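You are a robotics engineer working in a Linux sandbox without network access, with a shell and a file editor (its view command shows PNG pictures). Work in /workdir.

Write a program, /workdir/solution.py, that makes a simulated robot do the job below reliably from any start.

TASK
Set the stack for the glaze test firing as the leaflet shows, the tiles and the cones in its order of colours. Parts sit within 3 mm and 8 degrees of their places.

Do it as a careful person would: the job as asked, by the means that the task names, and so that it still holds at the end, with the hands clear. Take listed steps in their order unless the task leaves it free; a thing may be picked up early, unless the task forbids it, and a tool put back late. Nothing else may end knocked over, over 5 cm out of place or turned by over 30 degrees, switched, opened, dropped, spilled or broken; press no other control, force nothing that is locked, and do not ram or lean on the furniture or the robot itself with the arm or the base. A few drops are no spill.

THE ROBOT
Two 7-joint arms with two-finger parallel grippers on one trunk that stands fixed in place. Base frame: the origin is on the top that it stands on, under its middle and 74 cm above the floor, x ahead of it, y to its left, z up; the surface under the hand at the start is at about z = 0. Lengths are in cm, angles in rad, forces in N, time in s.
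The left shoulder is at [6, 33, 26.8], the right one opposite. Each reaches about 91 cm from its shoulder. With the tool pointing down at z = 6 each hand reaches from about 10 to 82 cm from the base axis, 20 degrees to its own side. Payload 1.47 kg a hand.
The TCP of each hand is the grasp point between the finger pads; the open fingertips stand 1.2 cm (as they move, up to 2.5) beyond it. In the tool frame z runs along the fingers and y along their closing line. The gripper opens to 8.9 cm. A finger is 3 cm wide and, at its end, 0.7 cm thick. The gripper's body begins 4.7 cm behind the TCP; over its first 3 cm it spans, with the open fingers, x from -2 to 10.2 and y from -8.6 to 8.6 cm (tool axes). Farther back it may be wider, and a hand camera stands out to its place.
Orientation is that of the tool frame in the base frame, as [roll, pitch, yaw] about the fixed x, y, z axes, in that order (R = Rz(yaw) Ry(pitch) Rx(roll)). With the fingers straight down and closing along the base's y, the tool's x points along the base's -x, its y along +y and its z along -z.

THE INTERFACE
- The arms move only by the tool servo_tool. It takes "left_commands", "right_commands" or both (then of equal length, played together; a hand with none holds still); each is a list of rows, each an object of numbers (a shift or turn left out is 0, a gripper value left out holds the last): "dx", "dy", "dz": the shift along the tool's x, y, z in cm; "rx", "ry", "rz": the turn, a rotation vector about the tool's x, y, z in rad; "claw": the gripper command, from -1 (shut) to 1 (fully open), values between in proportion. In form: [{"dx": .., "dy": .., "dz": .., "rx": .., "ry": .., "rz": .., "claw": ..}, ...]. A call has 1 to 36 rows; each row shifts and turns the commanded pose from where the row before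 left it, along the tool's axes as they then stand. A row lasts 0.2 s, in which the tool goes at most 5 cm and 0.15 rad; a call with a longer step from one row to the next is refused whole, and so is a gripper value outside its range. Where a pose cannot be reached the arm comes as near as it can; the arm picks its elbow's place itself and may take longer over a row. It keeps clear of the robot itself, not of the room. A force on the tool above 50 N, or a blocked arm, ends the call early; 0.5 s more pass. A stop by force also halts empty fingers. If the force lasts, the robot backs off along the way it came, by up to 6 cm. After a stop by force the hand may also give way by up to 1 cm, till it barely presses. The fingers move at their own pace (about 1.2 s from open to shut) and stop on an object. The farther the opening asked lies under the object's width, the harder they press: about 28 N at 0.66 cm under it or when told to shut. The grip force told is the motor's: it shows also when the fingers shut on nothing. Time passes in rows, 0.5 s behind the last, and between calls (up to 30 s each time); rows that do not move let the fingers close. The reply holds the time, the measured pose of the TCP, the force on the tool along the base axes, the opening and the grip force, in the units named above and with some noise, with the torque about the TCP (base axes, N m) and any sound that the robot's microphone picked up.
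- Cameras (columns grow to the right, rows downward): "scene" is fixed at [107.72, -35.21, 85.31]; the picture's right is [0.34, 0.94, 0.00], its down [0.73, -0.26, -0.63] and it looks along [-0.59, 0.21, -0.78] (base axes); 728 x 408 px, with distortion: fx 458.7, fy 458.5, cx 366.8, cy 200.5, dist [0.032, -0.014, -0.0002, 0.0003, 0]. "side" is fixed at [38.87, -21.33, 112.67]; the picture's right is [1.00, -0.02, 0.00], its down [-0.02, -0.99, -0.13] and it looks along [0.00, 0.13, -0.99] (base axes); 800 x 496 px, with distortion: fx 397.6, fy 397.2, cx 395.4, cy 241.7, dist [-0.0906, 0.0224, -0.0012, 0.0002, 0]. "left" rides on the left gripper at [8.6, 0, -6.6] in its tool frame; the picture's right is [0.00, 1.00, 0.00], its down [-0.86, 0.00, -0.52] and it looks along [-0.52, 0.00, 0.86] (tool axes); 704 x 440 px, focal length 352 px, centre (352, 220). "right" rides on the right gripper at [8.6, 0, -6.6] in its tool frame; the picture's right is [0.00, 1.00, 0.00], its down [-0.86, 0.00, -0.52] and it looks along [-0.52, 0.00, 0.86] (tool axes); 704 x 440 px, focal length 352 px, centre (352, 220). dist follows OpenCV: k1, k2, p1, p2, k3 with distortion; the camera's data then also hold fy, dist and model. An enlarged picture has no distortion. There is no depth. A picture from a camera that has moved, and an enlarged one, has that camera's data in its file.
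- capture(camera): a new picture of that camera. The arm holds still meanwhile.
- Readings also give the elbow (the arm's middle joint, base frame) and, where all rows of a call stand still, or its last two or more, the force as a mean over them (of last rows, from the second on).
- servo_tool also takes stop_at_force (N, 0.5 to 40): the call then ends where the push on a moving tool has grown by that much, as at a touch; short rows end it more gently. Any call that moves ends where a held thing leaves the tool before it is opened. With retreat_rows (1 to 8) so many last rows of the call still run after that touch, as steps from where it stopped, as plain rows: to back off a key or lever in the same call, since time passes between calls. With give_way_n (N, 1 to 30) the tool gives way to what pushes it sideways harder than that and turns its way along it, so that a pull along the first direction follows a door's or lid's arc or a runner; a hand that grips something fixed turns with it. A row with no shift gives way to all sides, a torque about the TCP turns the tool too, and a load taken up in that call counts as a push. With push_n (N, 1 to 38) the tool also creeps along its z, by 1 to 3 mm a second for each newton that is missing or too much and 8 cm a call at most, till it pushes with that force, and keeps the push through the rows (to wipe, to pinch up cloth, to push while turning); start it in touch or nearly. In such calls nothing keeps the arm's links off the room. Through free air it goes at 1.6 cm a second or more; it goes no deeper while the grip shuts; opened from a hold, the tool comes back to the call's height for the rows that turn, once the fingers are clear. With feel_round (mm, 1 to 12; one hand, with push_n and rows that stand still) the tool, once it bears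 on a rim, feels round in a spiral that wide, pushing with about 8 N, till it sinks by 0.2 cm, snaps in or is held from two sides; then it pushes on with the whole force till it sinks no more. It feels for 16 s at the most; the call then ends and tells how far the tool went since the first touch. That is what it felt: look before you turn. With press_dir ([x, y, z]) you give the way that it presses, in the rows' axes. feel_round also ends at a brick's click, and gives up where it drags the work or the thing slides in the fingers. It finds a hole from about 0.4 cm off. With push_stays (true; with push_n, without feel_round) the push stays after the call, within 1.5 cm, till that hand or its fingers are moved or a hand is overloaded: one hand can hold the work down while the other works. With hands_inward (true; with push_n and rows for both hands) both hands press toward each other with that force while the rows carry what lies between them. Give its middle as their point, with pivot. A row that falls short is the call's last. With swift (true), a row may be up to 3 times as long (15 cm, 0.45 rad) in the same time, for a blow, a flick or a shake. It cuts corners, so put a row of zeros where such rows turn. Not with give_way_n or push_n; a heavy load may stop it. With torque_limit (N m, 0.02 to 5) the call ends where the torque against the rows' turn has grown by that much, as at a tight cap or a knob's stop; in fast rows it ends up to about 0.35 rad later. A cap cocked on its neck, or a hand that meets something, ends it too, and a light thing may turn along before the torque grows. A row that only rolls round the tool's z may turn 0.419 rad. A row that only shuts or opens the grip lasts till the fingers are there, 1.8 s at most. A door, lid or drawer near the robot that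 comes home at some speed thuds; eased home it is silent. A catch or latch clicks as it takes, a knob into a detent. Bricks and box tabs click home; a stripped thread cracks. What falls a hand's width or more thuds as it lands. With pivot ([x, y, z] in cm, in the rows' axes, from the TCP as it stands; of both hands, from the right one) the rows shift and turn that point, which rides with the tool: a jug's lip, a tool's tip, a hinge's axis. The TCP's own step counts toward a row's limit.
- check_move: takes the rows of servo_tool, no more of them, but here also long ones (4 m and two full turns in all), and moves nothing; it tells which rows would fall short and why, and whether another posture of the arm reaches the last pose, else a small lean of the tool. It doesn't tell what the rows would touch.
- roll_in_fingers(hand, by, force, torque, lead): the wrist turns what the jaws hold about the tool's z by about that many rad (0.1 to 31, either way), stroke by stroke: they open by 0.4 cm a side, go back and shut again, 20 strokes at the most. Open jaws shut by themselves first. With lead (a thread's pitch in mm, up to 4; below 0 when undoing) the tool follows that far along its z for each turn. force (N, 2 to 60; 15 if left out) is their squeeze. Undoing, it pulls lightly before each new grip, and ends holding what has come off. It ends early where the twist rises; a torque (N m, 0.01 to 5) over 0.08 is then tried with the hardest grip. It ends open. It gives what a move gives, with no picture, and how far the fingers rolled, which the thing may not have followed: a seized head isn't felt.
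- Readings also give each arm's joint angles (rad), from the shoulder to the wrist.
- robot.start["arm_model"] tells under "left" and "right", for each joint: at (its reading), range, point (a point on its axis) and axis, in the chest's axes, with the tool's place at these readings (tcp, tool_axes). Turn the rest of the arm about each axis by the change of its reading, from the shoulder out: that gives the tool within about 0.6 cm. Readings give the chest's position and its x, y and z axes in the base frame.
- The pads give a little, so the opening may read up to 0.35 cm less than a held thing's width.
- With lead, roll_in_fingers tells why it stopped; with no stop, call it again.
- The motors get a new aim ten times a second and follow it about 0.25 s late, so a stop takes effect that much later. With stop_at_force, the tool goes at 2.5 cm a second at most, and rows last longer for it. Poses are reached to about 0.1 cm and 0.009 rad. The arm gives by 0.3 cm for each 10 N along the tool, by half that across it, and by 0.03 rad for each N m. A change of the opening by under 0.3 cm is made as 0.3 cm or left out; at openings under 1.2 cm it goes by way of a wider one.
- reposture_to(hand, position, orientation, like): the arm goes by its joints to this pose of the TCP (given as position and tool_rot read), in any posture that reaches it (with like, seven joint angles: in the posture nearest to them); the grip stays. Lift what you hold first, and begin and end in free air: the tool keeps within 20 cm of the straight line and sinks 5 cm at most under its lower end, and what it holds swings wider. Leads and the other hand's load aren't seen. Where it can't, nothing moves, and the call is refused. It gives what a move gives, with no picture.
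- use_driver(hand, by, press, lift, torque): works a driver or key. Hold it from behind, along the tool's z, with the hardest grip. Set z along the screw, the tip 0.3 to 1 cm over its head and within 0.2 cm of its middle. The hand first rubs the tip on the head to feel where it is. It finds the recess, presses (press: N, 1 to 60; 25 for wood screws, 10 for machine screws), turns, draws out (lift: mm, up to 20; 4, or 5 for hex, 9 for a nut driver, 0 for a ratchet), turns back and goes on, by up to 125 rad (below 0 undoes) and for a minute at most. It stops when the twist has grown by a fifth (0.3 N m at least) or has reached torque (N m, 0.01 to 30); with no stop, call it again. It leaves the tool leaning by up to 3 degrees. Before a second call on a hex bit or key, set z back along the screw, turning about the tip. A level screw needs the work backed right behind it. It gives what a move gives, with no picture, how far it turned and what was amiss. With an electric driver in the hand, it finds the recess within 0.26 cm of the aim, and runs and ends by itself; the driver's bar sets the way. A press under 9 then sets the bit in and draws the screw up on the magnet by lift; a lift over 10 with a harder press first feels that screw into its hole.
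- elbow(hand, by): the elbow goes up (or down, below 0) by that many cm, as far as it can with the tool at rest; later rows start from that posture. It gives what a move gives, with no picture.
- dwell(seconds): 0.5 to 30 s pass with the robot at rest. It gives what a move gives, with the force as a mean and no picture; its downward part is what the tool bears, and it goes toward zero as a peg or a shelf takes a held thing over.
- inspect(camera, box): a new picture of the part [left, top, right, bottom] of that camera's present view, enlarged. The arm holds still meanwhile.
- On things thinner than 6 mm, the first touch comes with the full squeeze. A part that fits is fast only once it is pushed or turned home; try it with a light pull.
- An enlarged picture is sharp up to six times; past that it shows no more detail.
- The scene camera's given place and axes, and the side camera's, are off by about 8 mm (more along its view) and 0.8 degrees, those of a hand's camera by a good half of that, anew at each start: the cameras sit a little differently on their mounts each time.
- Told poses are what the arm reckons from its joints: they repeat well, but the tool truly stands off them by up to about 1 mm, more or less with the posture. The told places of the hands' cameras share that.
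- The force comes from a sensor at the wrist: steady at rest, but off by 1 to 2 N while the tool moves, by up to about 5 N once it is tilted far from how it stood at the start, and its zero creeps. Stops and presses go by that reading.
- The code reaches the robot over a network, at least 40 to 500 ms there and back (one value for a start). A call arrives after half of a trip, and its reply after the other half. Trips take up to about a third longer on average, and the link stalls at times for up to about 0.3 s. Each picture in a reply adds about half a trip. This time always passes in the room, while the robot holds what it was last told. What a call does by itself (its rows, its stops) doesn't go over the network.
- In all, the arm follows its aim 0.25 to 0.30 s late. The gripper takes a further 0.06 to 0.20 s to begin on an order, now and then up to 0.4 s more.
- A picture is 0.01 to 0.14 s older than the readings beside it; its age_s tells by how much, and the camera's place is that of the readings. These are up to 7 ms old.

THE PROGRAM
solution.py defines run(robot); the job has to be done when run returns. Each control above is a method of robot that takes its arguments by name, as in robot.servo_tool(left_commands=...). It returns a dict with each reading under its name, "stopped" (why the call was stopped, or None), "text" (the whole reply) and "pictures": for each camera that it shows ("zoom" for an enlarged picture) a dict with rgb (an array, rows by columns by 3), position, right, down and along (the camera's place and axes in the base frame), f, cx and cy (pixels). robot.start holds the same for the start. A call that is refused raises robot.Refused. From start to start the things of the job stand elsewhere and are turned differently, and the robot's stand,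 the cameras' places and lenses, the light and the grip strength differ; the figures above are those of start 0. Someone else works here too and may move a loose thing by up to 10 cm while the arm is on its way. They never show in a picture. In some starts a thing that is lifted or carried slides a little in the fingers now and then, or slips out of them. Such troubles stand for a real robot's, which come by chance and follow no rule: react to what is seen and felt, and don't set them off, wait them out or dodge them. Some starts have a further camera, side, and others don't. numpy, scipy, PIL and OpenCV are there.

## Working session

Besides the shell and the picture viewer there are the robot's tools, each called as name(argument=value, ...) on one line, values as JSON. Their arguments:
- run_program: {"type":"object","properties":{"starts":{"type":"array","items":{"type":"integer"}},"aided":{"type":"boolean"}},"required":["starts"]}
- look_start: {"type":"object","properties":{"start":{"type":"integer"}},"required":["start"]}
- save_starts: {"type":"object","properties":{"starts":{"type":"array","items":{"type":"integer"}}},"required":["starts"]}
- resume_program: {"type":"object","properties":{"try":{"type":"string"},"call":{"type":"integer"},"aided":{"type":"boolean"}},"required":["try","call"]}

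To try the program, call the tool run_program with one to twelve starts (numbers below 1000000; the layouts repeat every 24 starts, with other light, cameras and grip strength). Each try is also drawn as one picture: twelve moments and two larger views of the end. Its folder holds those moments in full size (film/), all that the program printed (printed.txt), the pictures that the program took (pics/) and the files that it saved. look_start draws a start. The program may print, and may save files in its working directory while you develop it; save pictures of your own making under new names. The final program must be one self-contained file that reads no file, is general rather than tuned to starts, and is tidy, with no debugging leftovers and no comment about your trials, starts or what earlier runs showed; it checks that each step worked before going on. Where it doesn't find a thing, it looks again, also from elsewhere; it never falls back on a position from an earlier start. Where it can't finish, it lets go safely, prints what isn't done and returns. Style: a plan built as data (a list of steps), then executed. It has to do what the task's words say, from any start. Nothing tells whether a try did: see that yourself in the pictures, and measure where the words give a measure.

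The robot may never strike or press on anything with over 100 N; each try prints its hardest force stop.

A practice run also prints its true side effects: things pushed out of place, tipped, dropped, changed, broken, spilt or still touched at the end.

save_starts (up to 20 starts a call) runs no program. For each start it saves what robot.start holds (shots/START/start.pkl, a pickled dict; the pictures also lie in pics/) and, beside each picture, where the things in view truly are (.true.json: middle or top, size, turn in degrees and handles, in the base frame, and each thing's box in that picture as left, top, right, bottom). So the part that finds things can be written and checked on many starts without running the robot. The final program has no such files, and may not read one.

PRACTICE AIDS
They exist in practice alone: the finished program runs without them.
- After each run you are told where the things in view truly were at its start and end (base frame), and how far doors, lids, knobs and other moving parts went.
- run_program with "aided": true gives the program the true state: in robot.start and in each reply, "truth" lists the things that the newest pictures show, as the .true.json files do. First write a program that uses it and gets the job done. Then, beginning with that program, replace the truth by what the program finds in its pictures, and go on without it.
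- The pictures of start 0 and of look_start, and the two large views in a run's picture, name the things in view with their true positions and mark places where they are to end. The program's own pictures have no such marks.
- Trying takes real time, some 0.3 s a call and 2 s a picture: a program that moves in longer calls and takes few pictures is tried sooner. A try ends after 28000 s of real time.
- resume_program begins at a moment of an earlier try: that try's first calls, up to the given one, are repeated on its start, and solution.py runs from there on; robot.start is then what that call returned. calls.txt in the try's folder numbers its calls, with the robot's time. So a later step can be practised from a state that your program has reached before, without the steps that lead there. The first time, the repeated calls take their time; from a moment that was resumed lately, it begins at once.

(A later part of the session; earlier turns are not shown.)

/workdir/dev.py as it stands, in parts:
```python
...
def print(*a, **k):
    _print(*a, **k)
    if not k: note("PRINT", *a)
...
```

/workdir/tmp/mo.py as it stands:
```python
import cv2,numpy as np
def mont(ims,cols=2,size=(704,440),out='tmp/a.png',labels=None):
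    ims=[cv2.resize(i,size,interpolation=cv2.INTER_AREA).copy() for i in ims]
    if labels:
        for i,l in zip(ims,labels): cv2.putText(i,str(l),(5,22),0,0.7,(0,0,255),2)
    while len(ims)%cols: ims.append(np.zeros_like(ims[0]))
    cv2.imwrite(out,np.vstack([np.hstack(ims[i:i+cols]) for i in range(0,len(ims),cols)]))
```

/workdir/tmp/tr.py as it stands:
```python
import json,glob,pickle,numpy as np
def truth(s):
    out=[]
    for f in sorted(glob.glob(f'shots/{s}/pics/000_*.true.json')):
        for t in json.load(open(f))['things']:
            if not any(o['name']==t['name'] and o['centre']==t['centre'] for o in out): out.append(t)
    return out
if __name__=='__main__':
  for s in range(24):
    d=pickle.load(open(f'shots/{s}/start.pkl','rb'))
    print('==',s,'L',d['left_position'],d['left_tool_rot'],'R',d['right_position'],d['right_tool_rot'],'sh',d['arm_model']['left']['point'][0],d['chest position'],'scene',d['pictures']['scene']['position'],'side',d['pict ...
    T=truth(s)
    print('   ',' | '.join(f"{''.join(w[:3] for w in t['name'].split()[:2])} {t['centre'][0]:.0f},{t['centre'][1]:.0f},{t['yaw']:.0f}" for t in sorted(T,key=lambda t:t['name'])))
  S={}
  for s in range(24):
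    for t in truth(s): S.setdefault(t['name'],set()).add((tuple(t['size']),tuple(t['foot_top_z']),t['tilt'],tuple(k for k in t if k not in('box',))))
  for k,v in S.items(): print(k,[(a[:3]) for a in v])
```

run_program(starts=[21,5])

```text
start 21: the program ran to its end; ended at 170 s after 92 calls; force stops 0; side effects: none; picture: runs/008_start21/film.png
truly, at the start (base frame, cm): marked bottom shelf middle [40.0, 0.5, 0.8], turned 0.0 degrees; spigot prop middle [39.5, -14.4, 3.0], turned 48.0 degrees; prop extension middle [14.8, -4.1, 1.4], turned 153.0 degrees; spigot prop middle [30.5, -25.0, 3.0], turned 52.0 degrees; prop extension middle [-3.9, -11.1, 1.4], turned 76.0 degrees; spigot prop middle [24.8, -0.7, 3.0], turned 13.0 degrees; prop extension middle [4.2, -8.4, 1.4], turned 138.0 degrees; slotted tile setter middle [2.3, -19.8, 1.0], turned 8.0 degrees; blue trial tile middle [14.2, 10.9, 3.6], turned 8.0 degrees; green trial tile middle [20.0, 11.7, 3.6], turned 8.0 degrees; red trial tile middle [8.5, 10.0, 3.6], turned 8.0 degrees; thin top shelf middle [67.8, 7.6, 3.3], turned -17.0 degrees; cone plaque middle [47.1, -27.2, 0.8], turned -75.0 degrees; yellow witness cone middle [34.9, -12.1, 3.0], turned -2.0 degrees; pink witness cone middle [49.7, 15.5, 3.0], turned 80.0 degrees; grey witness cone middle [82.6, 5.0, 3.0], turned -16.0 degrees
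truly, at the end (base frame, cm): marked bottom shelf middle [40.0, 0.5, 0.8], turned 0.0 degrees; spigot prop middle [39.5, -14.4, 3.0], turned 48.0 degrees; prop extension middle [14.8, -4.1, 1.4], turned 153.0 degrees; spigot prop middle [30.5, -25.0, 3.0], turned 52.0 degrees; prop extension middle [-3.9, -11.1, 1.4], turned 76.0 degrees; spigot prop middle [24.8, -0.7, 3.0], turned 13.0 degrees; prop extension middle [4.2, -8.4, 1.4], turned 138.0 degrees; slotted tile setter middle [2.3, -19.8, 1.0], turned 8.0 degrees; blue trial tile middle [14.2, 10.9, 3.6], turned 8.0 degrees; green trial tile middle [20.0, 11.7, 3.6], turned 8.0 degrees; red trial tile middle [8.5, 10.0, 3.6], turned 8.0 degrees; thin top shelf middle [67.8, 7.6, 3.3], turned -17.0 degrees; cone plaque middle [47.1, -27.2, 0.8], turned -75.0 degrees; yellow witness cone middle [34.9, -12.1, 3.0], turned -2.0 degrees; pink witness cone middle [49.7, 15.5, 3.0], turned 80.0 degrees; grey witness cone middle [82.6, 5.0, 3.0], turned -16.0 degrees
Choosing another viewpoint: the left arm was stopped: stopped (left hand): the arm was blocked (forearm on something outside); the commanded pose is now the measured one.
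n
    try: _run(Spy())
         ~~~~^^^^^^^
  File "solution.py", line 1460, in run
    bench.survey()
    ~~~~~~~~~~~~^^
  File "solution.py", line 1439, in survey
    self.add_all([LEAFLET, BOTTOM_SHELF], views)
    ~~~~~~~~~~~~^^^^^^^^^^^^^^^^^^^^^^^^^^^^^^^^
  File "solution.py", line 1389, in add_all
    raise Trouble(f"not found: {', '.join(missing)}")
<run_path>.Trouble: not found: leaflet

sim 170 real 255 cpu 19 calls 92

start 5: the program ran to its end; ended at 159 s after 88 calls; force stops 0; side effects: none; picture: runs/008_start5/film.png
truly, at the start (base frame, cm): marked bottom shelf middle [31.1, 0.7, 0.8], turned -89.0 degrees; spigot prop middle [11.8, 23.0, 3.0], turned 37.0 degrees; prop extension middle [5.8, -7.7, 1.4], turned -150.0 degrees; spigot prop middle [36.1, 42.8, 3.0], turned -74.0 degrees; prop extension middle [25.6, 30.5, 1.4], turned -38.0 degrees; spigot prop middle [20.9, 40.8, 3.0], turned -154.0 degrees; prop extension middle [61.6, 26.1, 1.4], turned 149.0 degrees; slotted tile setter middle [30.5, 18.7, 1.0], turned 167.0 degrees; blue trial tile middle [43.4, 26.1, 3.6], turned -95.0 degrees; green trial tile middle [42.9, 20.3, 3.6], turned -95.0 degrees; red trial tile middle [44.0, 31.9, 3.6], turned -95.0 degrees; thin top shelf middle [39.1, -29.0, 3.3], turned -88.0 degrees; cone plaque middle [22.2, -20.4, 0.8], turned 101.0 degrees; yellow witness cone middle [15.4, -13.8, 3.0], turned 115.0 degrees; pink witness cone middle [43.6, -15.8, 3.0], turned 150.0 degrees; grey witness cone middle [20.9, -48.6, 3.0], turned 52.0 degrees
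truly, at the end (base frame, cm): marked bottom shelf middle [31.1, 0.7, 0.8], turned -89.0 degrees; spigot prop middle [11.8, 23.0, 3.0], turned 37.0 degrees; spigot prop middle [36.1, 42.8, 3.0], turned -74.0 degrees; prop extension middle [25.6, 30.5, 1.4], turned -38.0 degrees; spigot prop middle [20.9, 40.8, 3.0], turned -154.0 degrees; prop extension middle [61.6, 26.1, 1.4], turned 149.0 degrees; slotted tile setter middle [30.5, 18.7, 1.0], turned 167.0 degrees; blue trial tile middle [43.4, 26.1, 3.6], turned -95.0 degrees; green trial tile middle [42.9, 20.3, 3.6], turned -95.0 degrees; red trial tile middle [44.0, 31.9, 3.6], turned -95.0 degrees; thin top shelf middle [39.1, -29.0, 3.3], turned -88.0 degrees; cone plaque middle [22.2, -20.4, 0.8], turned 101.0 degrees; yellow witness cone middle [15.4, -13.8, 3.0], turned 115.0 degrees; pink witness cone middle [43.6, -15.8, 3.0], turned 150.0 degrees; grey witness cone middle [20.9, -48.6, 3.0], turned 52.0 degrees; trial cup middle [15.5, 0.8, 2.7], turned 151.0 degrees
n
    try: _run(Spy())
         ~~~~^^^^^^^
  File "solution.py", line 1460, in run
    bench.survey()
    ~~~~~~~~~~~~^^
  File "solution.py", line 1439, in survey
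    self.add_all([LEAFLET, BOTTOM_SHELF], views)
    ~~~~~~~~~~~~^^^^^^^^^^^^^^^^^^^^^^^^^^^^^^^^
  File "solution.py", line 1389, in add_all
    raise Trouble(f"not found: {', '.join(missing)}")
<run_path>.Trouble: not found: leaflet

sim 158 real 237 cpu 19 calls 88
```

```bash
cd /workdir && wc -l src/*.py && cat runs/008_start21/log.txt | head -30 && head -20 runs/008_start21/calls.txt | cut -c1-200; ls runs/008_start21/pics | head -14; cat >> tmp/lib.py <<'E'
def record(run):
    out=[];n=0
    with open(f'/workdir/runs/{run}/rec.pkl','rb') as f:
        while True:
            try: name,k,r=pickle.load(f)
            except Exception: return out
            if name!='start' and not isinstance(r,str): n+=1
            out.append((n,name,k,r))
E
python - <<'E'
import sys;sys.path.insert(0,'/workdir/tmp')
from lib import *
for run in('008_start21','008_start5'):
  R=record(run);st=R[0][3];prev=dict(st)
  for n,name,k,r in R[:40]:
    if name=='reposture_to' and not isinstance(r,str):
        h=k['hand'];print(n,h[0],'dq',np.array(r[h+'_joint angles'])-k['like'],'dp',(np.array(r[h+'_position'])-k['position']).round(2),'dt %.1f'%(r['t']-prev['t']),'max %.2f'%np.abs(np.array(prev[h+'_joint angles'])-k['like']).max(),'STOP' if r['stopped'] else '');prev.update(r)
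    elif isinstance(r,str): print(n,r)
E
```

```text
   27 src/00_head.py
  119 src/10_geometry.py
  169 src/20_arm.py
  109 src/30_parts.py
  153 src/40_view.py
  224 src/45_fit.py
  188 src/50_space.py
  114 src/55_grips.py
   77 src/60_rig.py
   54 src/65_table.py
  223 src/70_bench.py
    3 src/99_run.py
 1460 total
[0 t0 c2] table -29.0 [ 1.5 50.2] [  1.8 -13.2]
[2 t3 c3] table 78.0 [ 6.  65.8] [17.  19.8]
[4 t6 c3] table -90.0 [14.  37.2] [10.1  8.8]
[4 t6 c3] cover 4 0.581
[6 t10 c3] cover 5 0.359
[7 t12 c3] STOPPED reposture_to stopped (left hand): the arm was blocked (forearm on something outside); the commanded pose is now the measured one
[7 t12 c3] PRINT Choosing another viewpoint: the left arm was stopped: stopped (left hand): the arm was blocked (forearm on something outside); the commanded pose is now the measured one.
[9 t15 c3] cover 6 0.233
[11 t20 c4] cover 7 0.171
[14 t24 c4] cover 8 0.13
[16 t29 c4] cover 9 0.111
[19 t34 c5] cover 10 0.094
[21 t40 c5] cover 11 0.076
[23 t42 c6] table 90.0 [42.1 47.2] [87.1 38.2]
[23 t42 c6] add leaflet []
[23 t42 c8] add bottom shelf [(40.25, 0.34, -0.1, 1.29)]
[23 t42 c8] cover 0 1.0
[25 t48 c8] cover 1 0.549
[27 t50 c8] cover 2 0.386
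[29 t52 c8] cover 3 0.21
[33 t59 c9] cover 4 0.145
[36 t66 c9] cover 5 0.12
[40 t74 c11] add leaflet []
[40 t74 c11] cover 0 1.0
[43 t80 c11] cover 1 0.567
[46 t84 c12] cover 2 0.344
[49 t89 c12] cover 3 0.269
[55 t101 c13] cover 4 0.196
[57 t106 c13] cover 5 0.171
[59 t109 c14] add leaflet []
1 3.1 s reposture_to
2 3.4 s capture
3 6.5 s reposture_to
4 6.7 s capture
5 10.0 s reposture_to
6 10.2 s capture
7 12.4 s reposture_to
8 14.8 s reposture_to
9 15.0 s capture
10 19.7 s reposture_to
11 19.9 s capture
12 22.1 s reposture_to
13 23.9 s reposture_to
14 24.2 s capture
15 29.4 s reposture_to
16 29.6 s capture
17 32.6 s reposture_to
18 34.3 s reposture_to
19 34.5 s capture
20 39.7 s reposture_to
000_left.json
000_left.png
000_right.json
000_right.png
000_scene.json
000_scene.png
000_side.json
000_side.png
002_left.json
002_left.png
005_right.json
005_right.png
007_left.json
007_left.png
1 l dq [ 0.005  0.002 -0.005 -0.003 -0.001  0.003  0.001] dp [0.03 0.05 0.01] dt 3.1 max 1.50 
3 r dq [-0.002  0.023 -0.01   0.001  0.02  -0.009 -0.014] dp [-0.04  0.02 -0.01] dt 3.4 max 1.50 
5 l dq [-0.016 -0.001  0.011 -0.001  0.007  0.001 -0.006] dp [-0.    0.01  0.  ] dt 3.5 max 1.44 
7 l dq [-0.102  0.498  0.127 -0.2    0.305 -0.226 -0.42 ] dp [  6.89 -14.42  -1.87] dt 2.4 max 0.52 STOP
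8 l dq [-0.024 -0.005  0.014  0.003  0.011  0.002 -0.013] dp [-0.02 -0.04 -0.01] dt 2.4 max 1.21 
10 l dq [ 0.008 -0.008 -0.033  0.004  0.024 -0.01  -0.004] dp [ 0.03 -0.01 -0.04] dt 4.9 max 3.15 
12 l dq [-0.004 -0.012  0.001  0.022  0.001 -0.013 -0.001] dp [-0.07 -0.05 -0.01] dt 2.4 max 0.62 
13 l dq [ 0.007 -0.    -0.006 -0.001  0.002  0.001 -0.002] dp [-0.04  0.   -0.02] dt 1.8 max 0.75 
15 l dq [ 0.007 -0.003  0.023  0.002 -0.013  0.001 -0.001] dp [ 0.17 -0.41 -0.03] dt 5.5 max 3.56 
17 l dq [ 0.014 -0.007 -0.019 -0.005  0.004 -0.001 -0.006] dp [ 0.04 -0.04  0.04] dt 3.2 max 1.13 
18 l dq [-0.017 -0.013  0.007  0.001  0.01  -0.005 -0.013] dp [-0.02 -0.03  0.02] dt 1.7 max 0.67 
20 l dq [ 0.005 -0.025 -0.041  0.008  0.041 -0.024 -0.01 ] dp [-0.01  0.02 -0.01] dt 5.4 max 3.54 
22 l dq [-0.013 -0.007  0.004  0.008  0.007 -0.008 -0.003] dp [-0.06  0.   -0.06] dt 2.8 max 1.20 
24 l dq [-0.004 -0.003  0.001  0.004  0.001 -0.003  0.001] dp [-0.03  0.02  0.02] dt 5.3 max 0.79 
26 l dq [ 0.001 -0.017 -0.011 -0.001  0.011  0.    -0.01 ] dp [-0.01  0.    0.01] dt 1.7 max 0.39 
28 l dq [ 0.001 -0.024 -0.046  0.004  0.045 -0.017 -0.014] dp [0.02 0.06 0.02] dt 2.5 max 0.78 
30 r dq [-0.296  0.2   -0.026 -0.003  0.28   0.006 -0.25 ] dp [-0.06 -0.03  0.05] dt 2.5 max 1.08 
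31 r dq [-0.062  0.006 -0.008 -0.     0.038  0.002 -0.045] dp [-0.02 -0.03  0.01] dt 2.3 max 0.86 
32 r dq [-0.053 -0.014  0.014 -0.002  0.027  0.013 -0.037] dp [-0.02 -0.03 -0.05] dt 2.0 max 0.91 
34 l dq [-0.037 -0.067 -0.053  0.01   0.06  -0.051 -0.048] dp [-0.01  0.02 -0.01] dt 5.2 max 3.00 
35 l dq [-0.029 -0.027 -0.023  0.007  0.023 -0.035 -0.02 ] dp [0.02 0.02 0.02] dt 2.1 max 1.01 
37 l dq [ 0.005 -0.001 -0.003 -0.003 -0.003  0.003  0.001] dp [ 0.02  0.03 -0.  ] dt 3.7 max 1.73 
38 l dq [ 0.009  0.001 -0.011 -0.003  0.002  0.003 -0.004] dp [-0.01  0.01  0.01] dt 2.4 max 1.29 
39 l dq [-0.003  0.002  0.004 -0.001 -0.001  0.    -0.002] dp [ 0.05 -0.04 -0.  ] dt 2.0 max 0.91 
1 r dq [-0.038  0.016  0.024  0.001  0.017 -0.007 -0.016] dp [ 0.05 -0.05  0.01] dt 1.9 max 0.17 
2 r dq [-0.065  0.033  0.036 -0.004  0.034 -0.001 -0.037] dp [-0.04  0.05  0.04] dt 2.1 max 0.91 
4 r dq [-0.066  0.019  0.011  0.004  0.027 -0.025 -0.039] dp [-0.04  0.04  0.02] dt 3.6 max 2.01 
6 l dq [-0.003 -0.001  0.     0.     0.003 -0.003 -0.001] dp [-0.    0.05  0.03] dt 2.6 max 1.03 
8 r dq [-0.014  0.015 -0.015  0.007  0.017 -0.015 -0.015] dp [-0.    0.01 -0.04] dt 3.1 max 1.54 
10 l dq [-0.001 -0.006 -0.     0.005  0.001 -0.003  0.   ] dp [-0.06 -0.01 -0.  ] dt 3.7 max 1.98 
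12 l dq [ 0.004  0.003  0.002 -0.003 -0.005 -0.     0.003] dp [ 0.01  0.   -0.03] dt 2.2 max 0.79 
14 r dq [-0.196  0.241 -0.13   0.019  0.312 -0.125 -0.189] dp [ 0.02  0.05 -0.03] dt 2.5 max 1.20 
16 r dq [-1.418  0.521 -0.356 -0.119  0.205  0.372 -1.473] dp [0.01 0.03 0.03] dt 4.8 max 0.99 
17 r dq [ 0.029  0.015  0.009  0.001 -0.01  -0.012  0.029] dp [ 0.05 -0.01  0.  ] dt 2.5 max 1.34 
19 r dq [-0.009 -0.     0.002  0.005  0.005 -0.002 -0.004] dp [-0.04  0.02 -0.02] dt 5.4 max 0.75 
20 r dq [-0.027  0.006  0.021 -0.002  0.013  0.006 -0.011] dp [-0.05 -0.04 -0.03] dt 1.7 max 0.66 
22 l dq [-0.002  0.002  0.     0.001  0.005  0.001 -0.003] dp [ 0.    0.02 -0.  ] dt 2.7 max 1.35 
24 r dq [-0.005 -0.035  0.066  0.01  -0.057 -0.023  0.022] dp [-0.01  0.03 -0.04] dt 4.3 max 1.98 
26 r dq [ 0.009 -0.042  0.074  0.001 -0.06  -0.016  0.04 ] dp [ 0.13 -0.01  0.02] dt 3.6 max 0.90 
27 r dq [ 0.068 -0.069  0.029  0.006 -0.045 -0.024  0.076] dp [ 0.09 -0.05 -0.01] dt 2.4 max 0.70 
28 r dq [ 0.083 -0.024 -0.021  0.008 -0.016 -0.026  0.071] dp [-0.05  0.03 -0.04] dt 2.6 max 0.75 
30 l dq [-0.022  0.017  0.01   0.002  0.017 -0.009 -0.015] dp [ 0.02 -0.04  0.01] dt 3.0 max 1.58 
32 l dq [-0.038  0.019  0.025  0.002  0.006 -0.001 -0.028] dp [-0.04  0.01 -0.04] dt 1.9 max 0.62 
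34 l dq [-0.029  0.034 -0.003  0.005  0.029 -0.016 -0.028] dp [-0.06 -0.    0.04] dt 3.2 max 0.72 
36 l dq [ 0.012 -0.039  0.015 -0.001 -0.014  0.002  0.037] dp [-0.02  0.02 -0.05] dt 3.7 max 1.85 
37 l dq [ 0.018 -0.011  0.001  0.003 -0.007 -0.013  0.011] dp [ 0.   -0.05 -0.  ] dt 1.8 max 0.78 
39 r dq [ 0.074 -0.075  0.023  0.016 -0.043 -0.057  0.069] dp [-0.1   0.09 -0.01] dt 3.4 max 0.73 
```

```bash
cd /workdir && ls -la . src tmp runs && wc -l src/*.py
```

```text
.:
total 116
drwxr-xr-x  8 agent agent  4096 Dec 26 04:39 .
drwxr-xr-x 22 root  root   4096 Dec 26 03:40 ..
-rw-r--r--  1 agent agent   339 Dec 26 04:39 build.py
-rw-r--r--  1 agent agent  1524 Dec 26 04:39 dev.py
drwxr-xr-x  2 agent agent  4096 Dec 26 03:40 pics
drwxr-xr-x 21 agent agent  4096 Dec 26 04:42 runs
drwxr-xr-x 26 agent agent  4096 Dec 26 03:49 shots
-rw-r--r--  1 agent agent 72642 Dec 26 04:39 solution.py
drwxr-xr-x  2 agent agent  4096 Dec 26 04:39 src
drwxr-xr-x  3 agent agent  4096 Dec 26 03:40 start0
drwxr-xr-x  2 agent agent  4096 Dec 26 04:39 tmp

runs:
total 84
drwxr-xr-x 21 agent agent 4096 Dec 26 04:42 .
drwxr-xr-x  8 agent agent 4096 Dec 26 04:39 ..
drwxr-xr-x  4 agent agent 4096 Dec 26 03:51 003_start18
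drwxr-xr-x  4 agent agent 4096 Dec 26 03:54 004_start0
drwxr-xr-x  4 agent agent 4096 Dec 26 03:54 004_start1
drwxr-xr-x  4 agent agent 4096 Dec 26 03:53 004_start10
drwxr-xr-x  4 agent agent 4096 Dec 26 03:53 004_start13
drwxr-xr-x  4 agent agent 4096 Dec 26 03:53 004_start14
drwxr-xr-x  4 agent agent 4096 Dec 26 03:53 004_start16
drwxr-xr-x  4 agent agent 4096 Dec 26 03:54 004_start17
drwxr-xr-x  4 agent agent 4096 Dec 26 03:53 004_start2
drwxr-xr-x  4 agent agent 4096 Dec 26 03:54 004_start20
drwxr-xr-x  4 agent agent 4096 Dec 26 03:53 004_start4
drwxr-xr-x  4 agent agent 4096 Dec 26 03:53 004_start8
drwxr-xr-x  4 agent agent 4096 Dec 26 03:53 004_start9
drwxr-xr-x  4 agent agent 4096 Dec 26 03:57 005_start0
drwxr-xr-x  4 agent agent 4096 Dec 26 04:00 006_start0
drwxr-xr-x  4 agent agent 4096 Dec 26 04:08 007_start2
drwxr-xr-x  4 agent agent 4096 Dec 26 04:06 007_start6
drwxr-xr-x  4 agent agent 4096 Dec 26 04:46 008_start21
drwxr-xr-x  4 agent agent 4096 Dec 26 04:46 008_start5

src:
total 104
drwxr-xr-x 2 agent agent  4096 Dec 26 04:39 .
drwxr-xr-x 8 agent agent  4096 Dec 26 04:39 ..
-rw-r--r-- 1 agent agent   784 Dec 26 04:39 00_head.py
-rw-r--r-- 1 agent agent  4228 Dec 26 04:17 10_geometry.py
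-rw-r--r-- 1 agent agent  8899 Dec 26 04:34 20_arm.py
-rw-r--r-- 1 agent agent  4812 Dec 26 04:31 30_parts.py
-rw-r--r-- 1 agent agent  7106 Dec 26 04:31 40_view.py
-rw-r--r-- 1 agent agent 11709 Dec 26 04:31 45_fit.py
-rw-r--r-- 1 agent agent  9730 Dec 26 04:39 50_space.py
-rw-r--r-- 1 agent agent  5657 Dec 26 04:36 55_grips.py
-rw-r--r-- 1 agent agent  3671 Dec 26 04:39 60_rig.py
-rw-r--r-- 1 agent agent  2838 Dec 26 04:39 65_table.py
-rw-r--r-- 1 agent agent 11619 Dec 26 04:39 70_bench.py
-rw-r--r-- 1 agent agent    65 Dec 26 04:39 99_run.py

tmp:
total 47092
drwxr-xr-x 2 agent agent    4096 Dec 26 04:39 .
drwxr-xr-x 8 agent agent    4096 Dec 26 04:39 ..
-rw-r--r-- 1 agent agent 2560366 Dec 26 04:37 a.png
-rw-r--r-- 1 agent agent   71118 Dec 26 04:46 all.py
-rw-r--r-- 1 agent agent 2614999 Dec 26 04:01 b.png
-rw-r--r-- 1 agent agent    4455 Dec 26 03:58 base.py
-rw-r--r-- 1 agent agent    2432 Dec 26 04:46 lib.py
-rw-r--r-- 1 agent agent    2738 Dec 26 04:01 m1.py
-rw-r--r-- 1 agent agent    1552 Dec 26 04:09 m2.py
-rw-r--r-- 1 agent agent    1889 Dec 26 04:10 m3.py
-rw-r--r-- 1 agent agent 4124942 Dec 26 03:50 m_left_0.png
-rw-r--r-- 1 agent agent 4155372 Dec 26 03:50 m_left_1.png
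-rw-r--r-- 1 agent agent 3825071 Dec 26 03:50 m_right_0.png
-rw-r--r-- 1 agent agent 3549459 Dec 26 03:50 m_right_1.png
-rw-r--r-- 1 agent agent 4527464 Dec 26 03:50 m_scene_0.png
-rw-r--r-- 1 agent agent 4349587 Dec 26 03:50 m_scene_1.png
-rw-r--r-- 1 agent agent 4461515 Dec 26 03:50 m_side_0.png
-rw-r--r-- 1 agent agent 4314404 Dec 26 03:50 m_side_1.png
-rw-r--r-- 1 agent agent    1039 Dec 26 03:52 mkprobe.py
-rw-r--r-- 1 agent agent     414 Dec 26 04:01 mo.py
-rw-r--r-- 1 agent agent     647 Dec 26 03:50 mont.py
-rw-r--r-- 1 agent agent    2446 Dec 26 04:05 p.py
-rw-r--r-- 1 agent agent    1441 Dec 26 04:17 t1.py
-rw-r--r-- 1 agent agent    2434 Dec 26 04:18 t2.py
-rw-r--r-- 1 agent agent    1409 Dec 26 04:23 t3.py
-rw-r--r-- 1 agent agent     770 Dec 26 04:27 t4.py
-rw-r--r-- 1 agent agent    2362 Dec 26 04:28 t5.py
-rw-r--r-- 1 agent agent     363 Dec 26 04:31 t6.py
-rw-r--r-- 1 agent agent     469 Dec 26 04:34 t7.py
-rw-r--r-- 1 agent agent     501 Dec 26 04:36 t8.py
-rw-r--r-- 1 agent agent     341 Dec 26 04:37 t9.py
-rw-r--r-- 1 agent agent    1067 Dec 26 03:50 tr.py
-rw-r--r-- 1 agent agent 9551569 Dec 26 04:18 vox.pkl
   27 src/00_head.py
  119 src/10_geometry.py
  169 src/20_arm.py
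  109 src/30_parts.py
  153 src/40_view.py
  224 src/45_fit.py
  188 src/50_space.py
  114 src/55_grips.py
   77 src/60_rig.py
   54 src/65_table.py
  223 src/70_bench.py
    3 src/99_run.py
 1460 total
```

```bash
cd /workdir && cat src/00_head.py src/10_geometry.py src/20_arm.py
```

```text
"""Sets the stack for the glaze test firing, as the leaflet shows it.

The hand cameras survey the table and are calibrated on the marked shelf. Each part is
then found again from close by, gripped, measured in the fingers, set down under a force
guard and checked in a last picture. Lengths are in cm, angles in rad; a pose is a 4 x 4
matrix in the base frame.
"""
import copy
import functools
import itertools
from collections import namedtuple

import cv2
import numpy as np
from scipy.ndimage import gaussian_filter1d
from scipy.optimize import least_squares
from scipy.sparse.csgraph import dijkstra
from scipy.spatial import ConvexHull
from scipy.spatial.transform import Rotation

HANDS = ("left", "right")


class Trouble(Exception):
    """A step did not go as planned."""


# ---------------------------------------------------------------------------- geometry

def spin(axis, angle):
    """Rotation matrices about the x (0), y (1) or z (2) axis, for an array of angles."""
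    angle = np.asarray(angle, float)
    i, j = (axis + 1) % 3, (axis + 2) % 3
    matrix = np.zeros(angle.shape + (3, 3))
    matrix[..., axis, axis] = 1
    matrix[..., i, i] = matrix[..., j, j] = np.cos(angle)
    matrix[..., j, i] = np.sin(angle)
    matrix[..., i, j] = -matrix[..., j, i]
    return matrix


def frame(rotation=np.eye(3), position=(0, 0, 0)):
    """Poses from rotations and positions."""
    rotation, position = np.asarray(rotation, float), np.asarray(position, float)
    pose = np.zeros(np.broadcast_shapes(rotation.shape[:-2], position.shape[:-1]) + (4, 4))
    pose[..., :3, :3], pose[..., :3, 3], pose[..., 3, 3] = rotation, position, 1
    return pose


def at(x=0.0, y=0.0, z=0.0, yaw=0.0):
    """An upright pose."""
    return frame(spin(2, yaw), (x, y, z))


def twist(six):
    """The pose for a shift and a rotation vector."""
    return frame(cv2.Rodrigues(np.array(six[3:], float))[0], six[:3])


def inverse(pose):
    return np.linalg.inv(pose)


def apply(pose, points):
    """Points (n, 3) carried by poses (..., 4, 4), as (..., n, 3)."""
    return points @ np.swapaxes(pose[..., :3, :3], -1, -2) + pose[..., None, :3, 3]


def rotation_vector(rotation):
    vectors = Rotation.from_matrix(rotation.reshape(-1, 3, 3)).as_rotvec()
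    return vectors.reshape(rotation.shape[:-1])


def yaw_of(pose):
    return np.arctan2(pose[1, 0], pose[0, 0])


def wrap(angle, period=2 * np.pi):
    return (angle + period / 2) % period - period / 2


def length(vectors):
    return np.linalg.norm(vectors, axis=-1)


def gap(a, b):
    """The distance and the angle between poses."""
    trace = np.sum(a[..., :3, :3] * b[..., :3, :3], axis=(-1, -2))
    return length(a[..., :3, 3] - b[..., :3, 3]), np.arccos(np.clip((trace - 1) / 2, -1, 1))


def between(a, b, share):
    """The pose that share of the way from a to b."""
    turn = rotation_vector(np.swapaxes(a[..., :3, :3], -1, -2) @ b[..., :3, :3])
    part = Rotation.from_rotvec(turn.reshape(-1, 3) * share).as_matrix()
    return frame(a[..., :3, :3] @ part.reshape(turn.shape + (3,)),
                 a[..., :3, 3] + share * (b[..., :3, 3] - a[..., :3, 3]))


def pointing(yaw, tilt=0.0, roll=0.0):
    """Tool axes, fingers down, the hand camera facing yaw; tilt swings the fingers that way."""
    return spin(2, yaw) @ spin(1, -np.asarray(tilt)) @ spin(0, roll) @ np.diag([-1.0, 1, -1])


def ring(radius, z, x=0.0, y=0.0, corners=32, start=0.0):
    angles = start + np.arange(corners) * 2 * np.pi / corners
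    return np.c_[x + radius * np.cos(angles), y + radius * np.sin(angles), np.full(corners, z)]


def cylinder(radius, bottom, top, **shape):
    return np.vstack([ring(radius, bottom, **shape), ring(radius, top, **shape)])


def box(xs, ys, zs):
    return np.array(list(itertools.product(xs, ys, zs)), float)


def slab(size_x, size_y, zs, x=0.0):
    return box((x - size_x / 2, x + size_x / 2), (-size_y / 2, size_y / 2), zs)


class Solid:
    """A convex solid, kept as its corners and the planes of its faces."""

    def __init__(self, corners, planes=None):
        if planes is None:
            planes = np.unique(ConvexHull(corners).equations.round(5), axis=0)
        self.corners, self.planes = corners, planes
        self.low, self.high = corners.min(0), corners.max(0)

    def moved(self, pose):
        return Solid(apply(pose, self.corners), self.planes @ inverse(pose))

    def distance(self, points):
        """How far the points lie outside (never too much), negative inside."""
        return (self.planes[:, :3] @ points.T + self.planes[:, 3:]).max(0)

    def hides(self, eye, points, grown=0.0):
        """Whether the line from the eye to each point passes through the solid."""
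        near = (self.planes[:, :3] @ eye + self.planes[:, 3] - grown)[:, None]
        slope = self.planes[:, :3] @ (points - eye).T
        slope[np.abs(slope) < 1e-9] = 1e-9
        cross = -near / slope
        return np.where(slope < 0, cross, 0).max(0) < np.where(slope > 0, cross, 1).min(0).clip(max=1)


# --------------------------------------------------------------------------- the robot

FULL_OPENING = 8.9
# Spheres that cover the right arm, as (link, from, to, radius, count) in the axes of each
# link. The left arm is its mirror image.
ARM_SPHERES = [
    (2, (0, 7, 0), (0, 7, 11), 6.0, 3), (2, (0, 0, 12), (0, 0, 22), 5.3, 3),
    (3, (2.5, 1, 26), (5.25, 2, 29.3), 5.9, 2),
    (4, (0, -6, 0), (-7.75, -6, 7.5), 5.7, 3), (4, (-7.75, 0, 8), (-7.75, 0, 21), 5.0, 4),
    (5, (0, -4, -10), (0, -6, 0), 4.7, 3),
    (6, (0, 1, 0), (0, 1, 0), 5.0, 1), (6, (-7.6, 0, -2), (-7.6, 0, 8), 4.7, 3),
    (7, (0, 0, -12.5), (0, 0, -7), 5.5, 2), (7, (-6, 0, -10.5), (-9.2, 0, -8.3), 2.4, 2),
    (7, (0, -4.5, -4.5), (0, 4.5, -4.5), 3.2, 2), (7, (0, -1.5, 0), (0, 1.5, 0), 3.0, 2),
]
HAND_CAMERA = frame(spin(1, -0.543) @ spin(2, np.pi / 2), (8.6, 0, -6.6))


def fingertip_reach(width):
    """How far the fingertips stand beyond the TCP at an opening."""
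    return np.sqrt(5.5 ** 2 - (width / 2 - 0.9) ** 2) - 3.0


@functools.cache
def finger_solids(width):
    """Pad, finger and knuckle on either side, in tool axes."""
    tip, inner = fingertip_reach(width), width / 2
    elbow_y, elbow_z = inner + 5.25 - 0.1 * width, -3.4 - 0.4 * width
    shapes = [
        np.vstack([box((-1.6, 1.6), (inner, inner + 0.7), (tip,)),
                   box((-1.6, 1.6), (inner, inner + 1.3), (tip - 1.0, tip - 4.1))]),
        box((-1.6, 1.6), (inner + 0.5, inner + 2.0), (tip - 3.8, -4.8)),
        np.vstack([box((-0.7, 0.7), (inner + 1.5,), (tip - 4.0,)),
                   box((-0.7, 0.7), (elbow_y,), (elbow_z + 0.3, elbow_z - 0.5)),
                   box((-0.7, 0.7), (4.5,), (-5.0, elbow_z - 2.0))]),
    ]
    return [Solid(shape * (1, side, 1)) for shape in shapes for side in (1, -1)]


HAND_SOLIDS = [Solid(corners) for corners in (
    np.vstack([slab(4.8, 9.8, (-4.8,)), slab(5.8, 10.4, (-9,)), slab(7.5, 8.8, (-15.6,))]),
    box((-5.8, -3.0), (-1.8, 1.8), (-8.2, -12.0)),
    np.vstack([box((7.5, 10.9), (-1.3, 1.3), (-6.6, -10.0)), box((3.0,), (-0.5, 0.5), (-12.8,))]),
    box((-1, 1), (-5.6, 5.6), (-15.6, -17.6)),
)]


def skin(solids, spacing):
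    """Points about that far apart along all lines between the corners of the solids."""
    points = []
    for solid in solids:
        lines = [np.linspace(a, b, int(length(b - a) / spacing) + 2)
                 for a, b in itertools.combinations(solid.corners, 2)]
        inner = np.vstack(lines)
        inner = inner[solid.distance(inner) > -0.05]
        inner = np.vstack([solid.corners, inner])
        first = np.unique(np.floor(inner / spacing), axis=0, return_index=True)[1]
        points.append(inner[np.union1d(first, np.arange(len(solid.corners)))])
    return np.vstack(points)


@functools.cache
def hand_skin(width):
    """Points that cover the gripper, and the room that each should have beyond a finger's."""
    fingers = finger_solids(width)
    parts = skin(fingers[:2], 1.0), skin(fingers[2:], 1.5), skin(HAND_SOLIDS, 2.4)
    return np.vstack(parts), np.repeat([0, 0.2, 0.4], [len(part) for part in parts])


class Arm:
    """Kinematics of one arm. Its joints turn about z, y, z, y, z, y, z when it is upright."""

    def __init__(self, start, hand):
        model = start["arm_model"][hand]
        chest = np.array(start["chest axes"]).T
        points = np.array(model["point"]) @ chest.T + start["chest position"]
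        axes = np.array(model["axis"]) @ chest.T
        tool = frame(chest @ np.array(model["tool_axes"]).T,
                     chest @ model["tcp"] + start["chest position"])
        for joint in range(6, -1, -1):
            back = Rotation.from_rotvec(-model["at"][joint] * axes[joint]).as_matrix()
            undo = frame(back, points[joint] - back @ points[joint])
            points[joint:], axes[joint:] = apply(undo, points[joint:]), axes[joint:] @ back.T
            tool = undo @ tool
        self.sign = np.sign(axes.sum(1))
        self.limits = np.sort(np.array(model["range"]) * self.sign[:, None], axis=1)
        self.shoulder = points[1]
        foot = dict(x=self.shoulder[0], y=self.shoulder[1], corners=12)
        self.column = [Solid(cylinder(5.4, 0, 32.5, **foot)), Solid(cylinder(6.6, 0, 1.5, **foot)),
                       Solid(box((-10, 0), (-3, 3), (0, 5)) + self.shoulder * (1, 1, 0))]
        self.upper, self.fore, self.wrist = (
            (b - a) * (1, 0, 1) for a, b in
            ((points[1], points[3]), (points[3], points[5]), (points[5], tool[:3, 3])))
        self.tool_axes = tool[:3, :3].round()
        self.links = np.concatenate([[s[0]] * s[4] for s in ARM_SPHERES])
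        self.centres = np.vstack([np.linspace(s[1], s[2], s[4]) for s in ARM_SPHERES])
        self.centres[:, 1] *= 1 if hand == "right" else -1
        self.radii = np.concatenate([[s[3]] * s[4] for s in ARM_SPHERES])

    def chain(self, q):
        """For postures (n, 7): the axes and origin of each link, and the tool's pose."""
        turns = [spin(2, q[:, 0])]
        for joint in range(1, 7):
            turns.append(turns[-1] @ spin(1 if joint % 2 else 2, q[:, joint]))
        shoulder = np.broadcast_to(self.shoulder, (len(q), 3))
        elbow = shoulder + turns[2] @ self.upper
        wrist = elbow + turns[3] @ self.fore
        tcp = wrist + turns[5] @ self.wrist
        origins = np.stack([shoulder, shoulder, shoulder, elbow, wrist, wrist, tcp], 1)
        return np.stack(turns, 1), origins, frame(turns[6] @ self.tool_axes, tcp)

    def tool(self, q):
        return self.chain(np.atleast_2d(q))[2].reshape(np.shape(q)[:-1] + (4, 4))

    def spheres(self, q):
        """The centres of the covering spheres (n, m, 3), and the tool's pose."""
        turns, origins, tool = self.chain(q)
        link = self.links - 1
        return origins[:, link] + np.einsum("nmij,mj->nmi", turns[:, link], self.centres), tool

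    def room_in_joints(self, q):
        return np.minimum(q - self.limits[:, 0], self.limits[:, 1] - q).min(-1)

    def postures(self, poses, samples=48):
        """Postures that reach the poses, for many angles of the last joint: (pose index, q)."""
        last = np.tile(np.linspace(*self.limits[6] * 0.97, samples), len(poses))
        index = np.repeat(np.arange(len(poses)), samples)
        sixth = poses[index, :3, :3] @ self.tool_axes.T @ spin(2, -last)
        reach = poses[index, :3, 3] - sixth @ self.wrist - self.shoulder
        upper, fore = length(self.upper), length(self.fore)
        bend = (length(reach) ** 2 - upper ** 2 - fore ** 2) / (2 * upper * fore)
        index, last, sixth, reach, bend = (
            a[np.abs(bend) < 1] for a in (index, last, sixth, reach, bend))
        elbow = (np.arccos(bend) + np.arctan2(self.upper[0], self.upper[2])
                 - np.arctan2(self.fore[0], self.fore[2]))
        span = self.upper + spin(1, elbow) @ self.fore
        lean = np.arctan2(span[:, 0], span[:, 2])
        line = (spin(2, np.arctan2(reach[:, 1], reach[:, 0]))
                @ spin(1, np.arccos(reach[:, 2] / length(reach))))
        # The elbow swivels about that line until the forearm is square to the sixth axis.
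        x, y, z = np.einsum("nji,nj->in", line, sixth[:, :, 1])
        ratio = -z / (np.tan(elbow - lean) * np.hypot(x, y) + 1e-12)
        found = []
        for side, flip in itertools.product((1, -1), repeat=2):
            swivel = np.arctan2(y, x) + side * np.arccos(ratio.clip(-1, 1))
            third = line @ spin(2, swivel) @ spin(1, -lean)
            rest = np.swapaxes(third @ spin(1, elbow), 1, 2) @ sixth
            q = np.c_[np.arctan2(flip * third[:, 1, 2], flip * third[:, 0, 2]),
                      flip * np.arccos(third[:, 2, 2].clip(-1, 1)),
                      np.arctan2(flip * third[:, 2, 1], -flip * third[:, 2, 0]), elbow,
                      np.arctan2(-rest[:, 0, 1], rest[:, 1, 1]),
                      np.arctan2(-rest[:, 2, 0], rest[:, 2, 2]), last]
            good = (np.abs(ratio) < 1) & (self.room_in_joints(q) > 0.06)
            found.append((index[good], q[good]))
        return tuple(np.concatenate(column) for column in zip(*found))

    def follow(self, q, poses, rounds=3):
        """The postures after small steps to the poses with the least joint motion."""
        for _ in range(rounds):
            turns, origins, tool = self.chain(q)
            axes = np.stack([turns[:, j, :, 1 if j % 2 else 2] for j in range(7)], 1)
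            jacobian = np.concatenate([np.cross(axes, tool[:, None, :3, 3] - origins), 20 * axes], 2)
            turn = np.cross(tool[:, :3, :3], poses[:, :3, :3], axis=1).sum(2) / 2
            error = np.concatenate([poses[:, :3, 3] - tool[:, :3, 3], 20 * turn], 1)
            normal = np.swapaxes(jacobian, 1, 2) @ jacobian + 0.3 * np.eye(6)
            step = (jacobian @ np.linalg.solve(normal, error[..., None]))[..., 0]
            q = q + step.clip(-0.4, 0.4)
        return q
```

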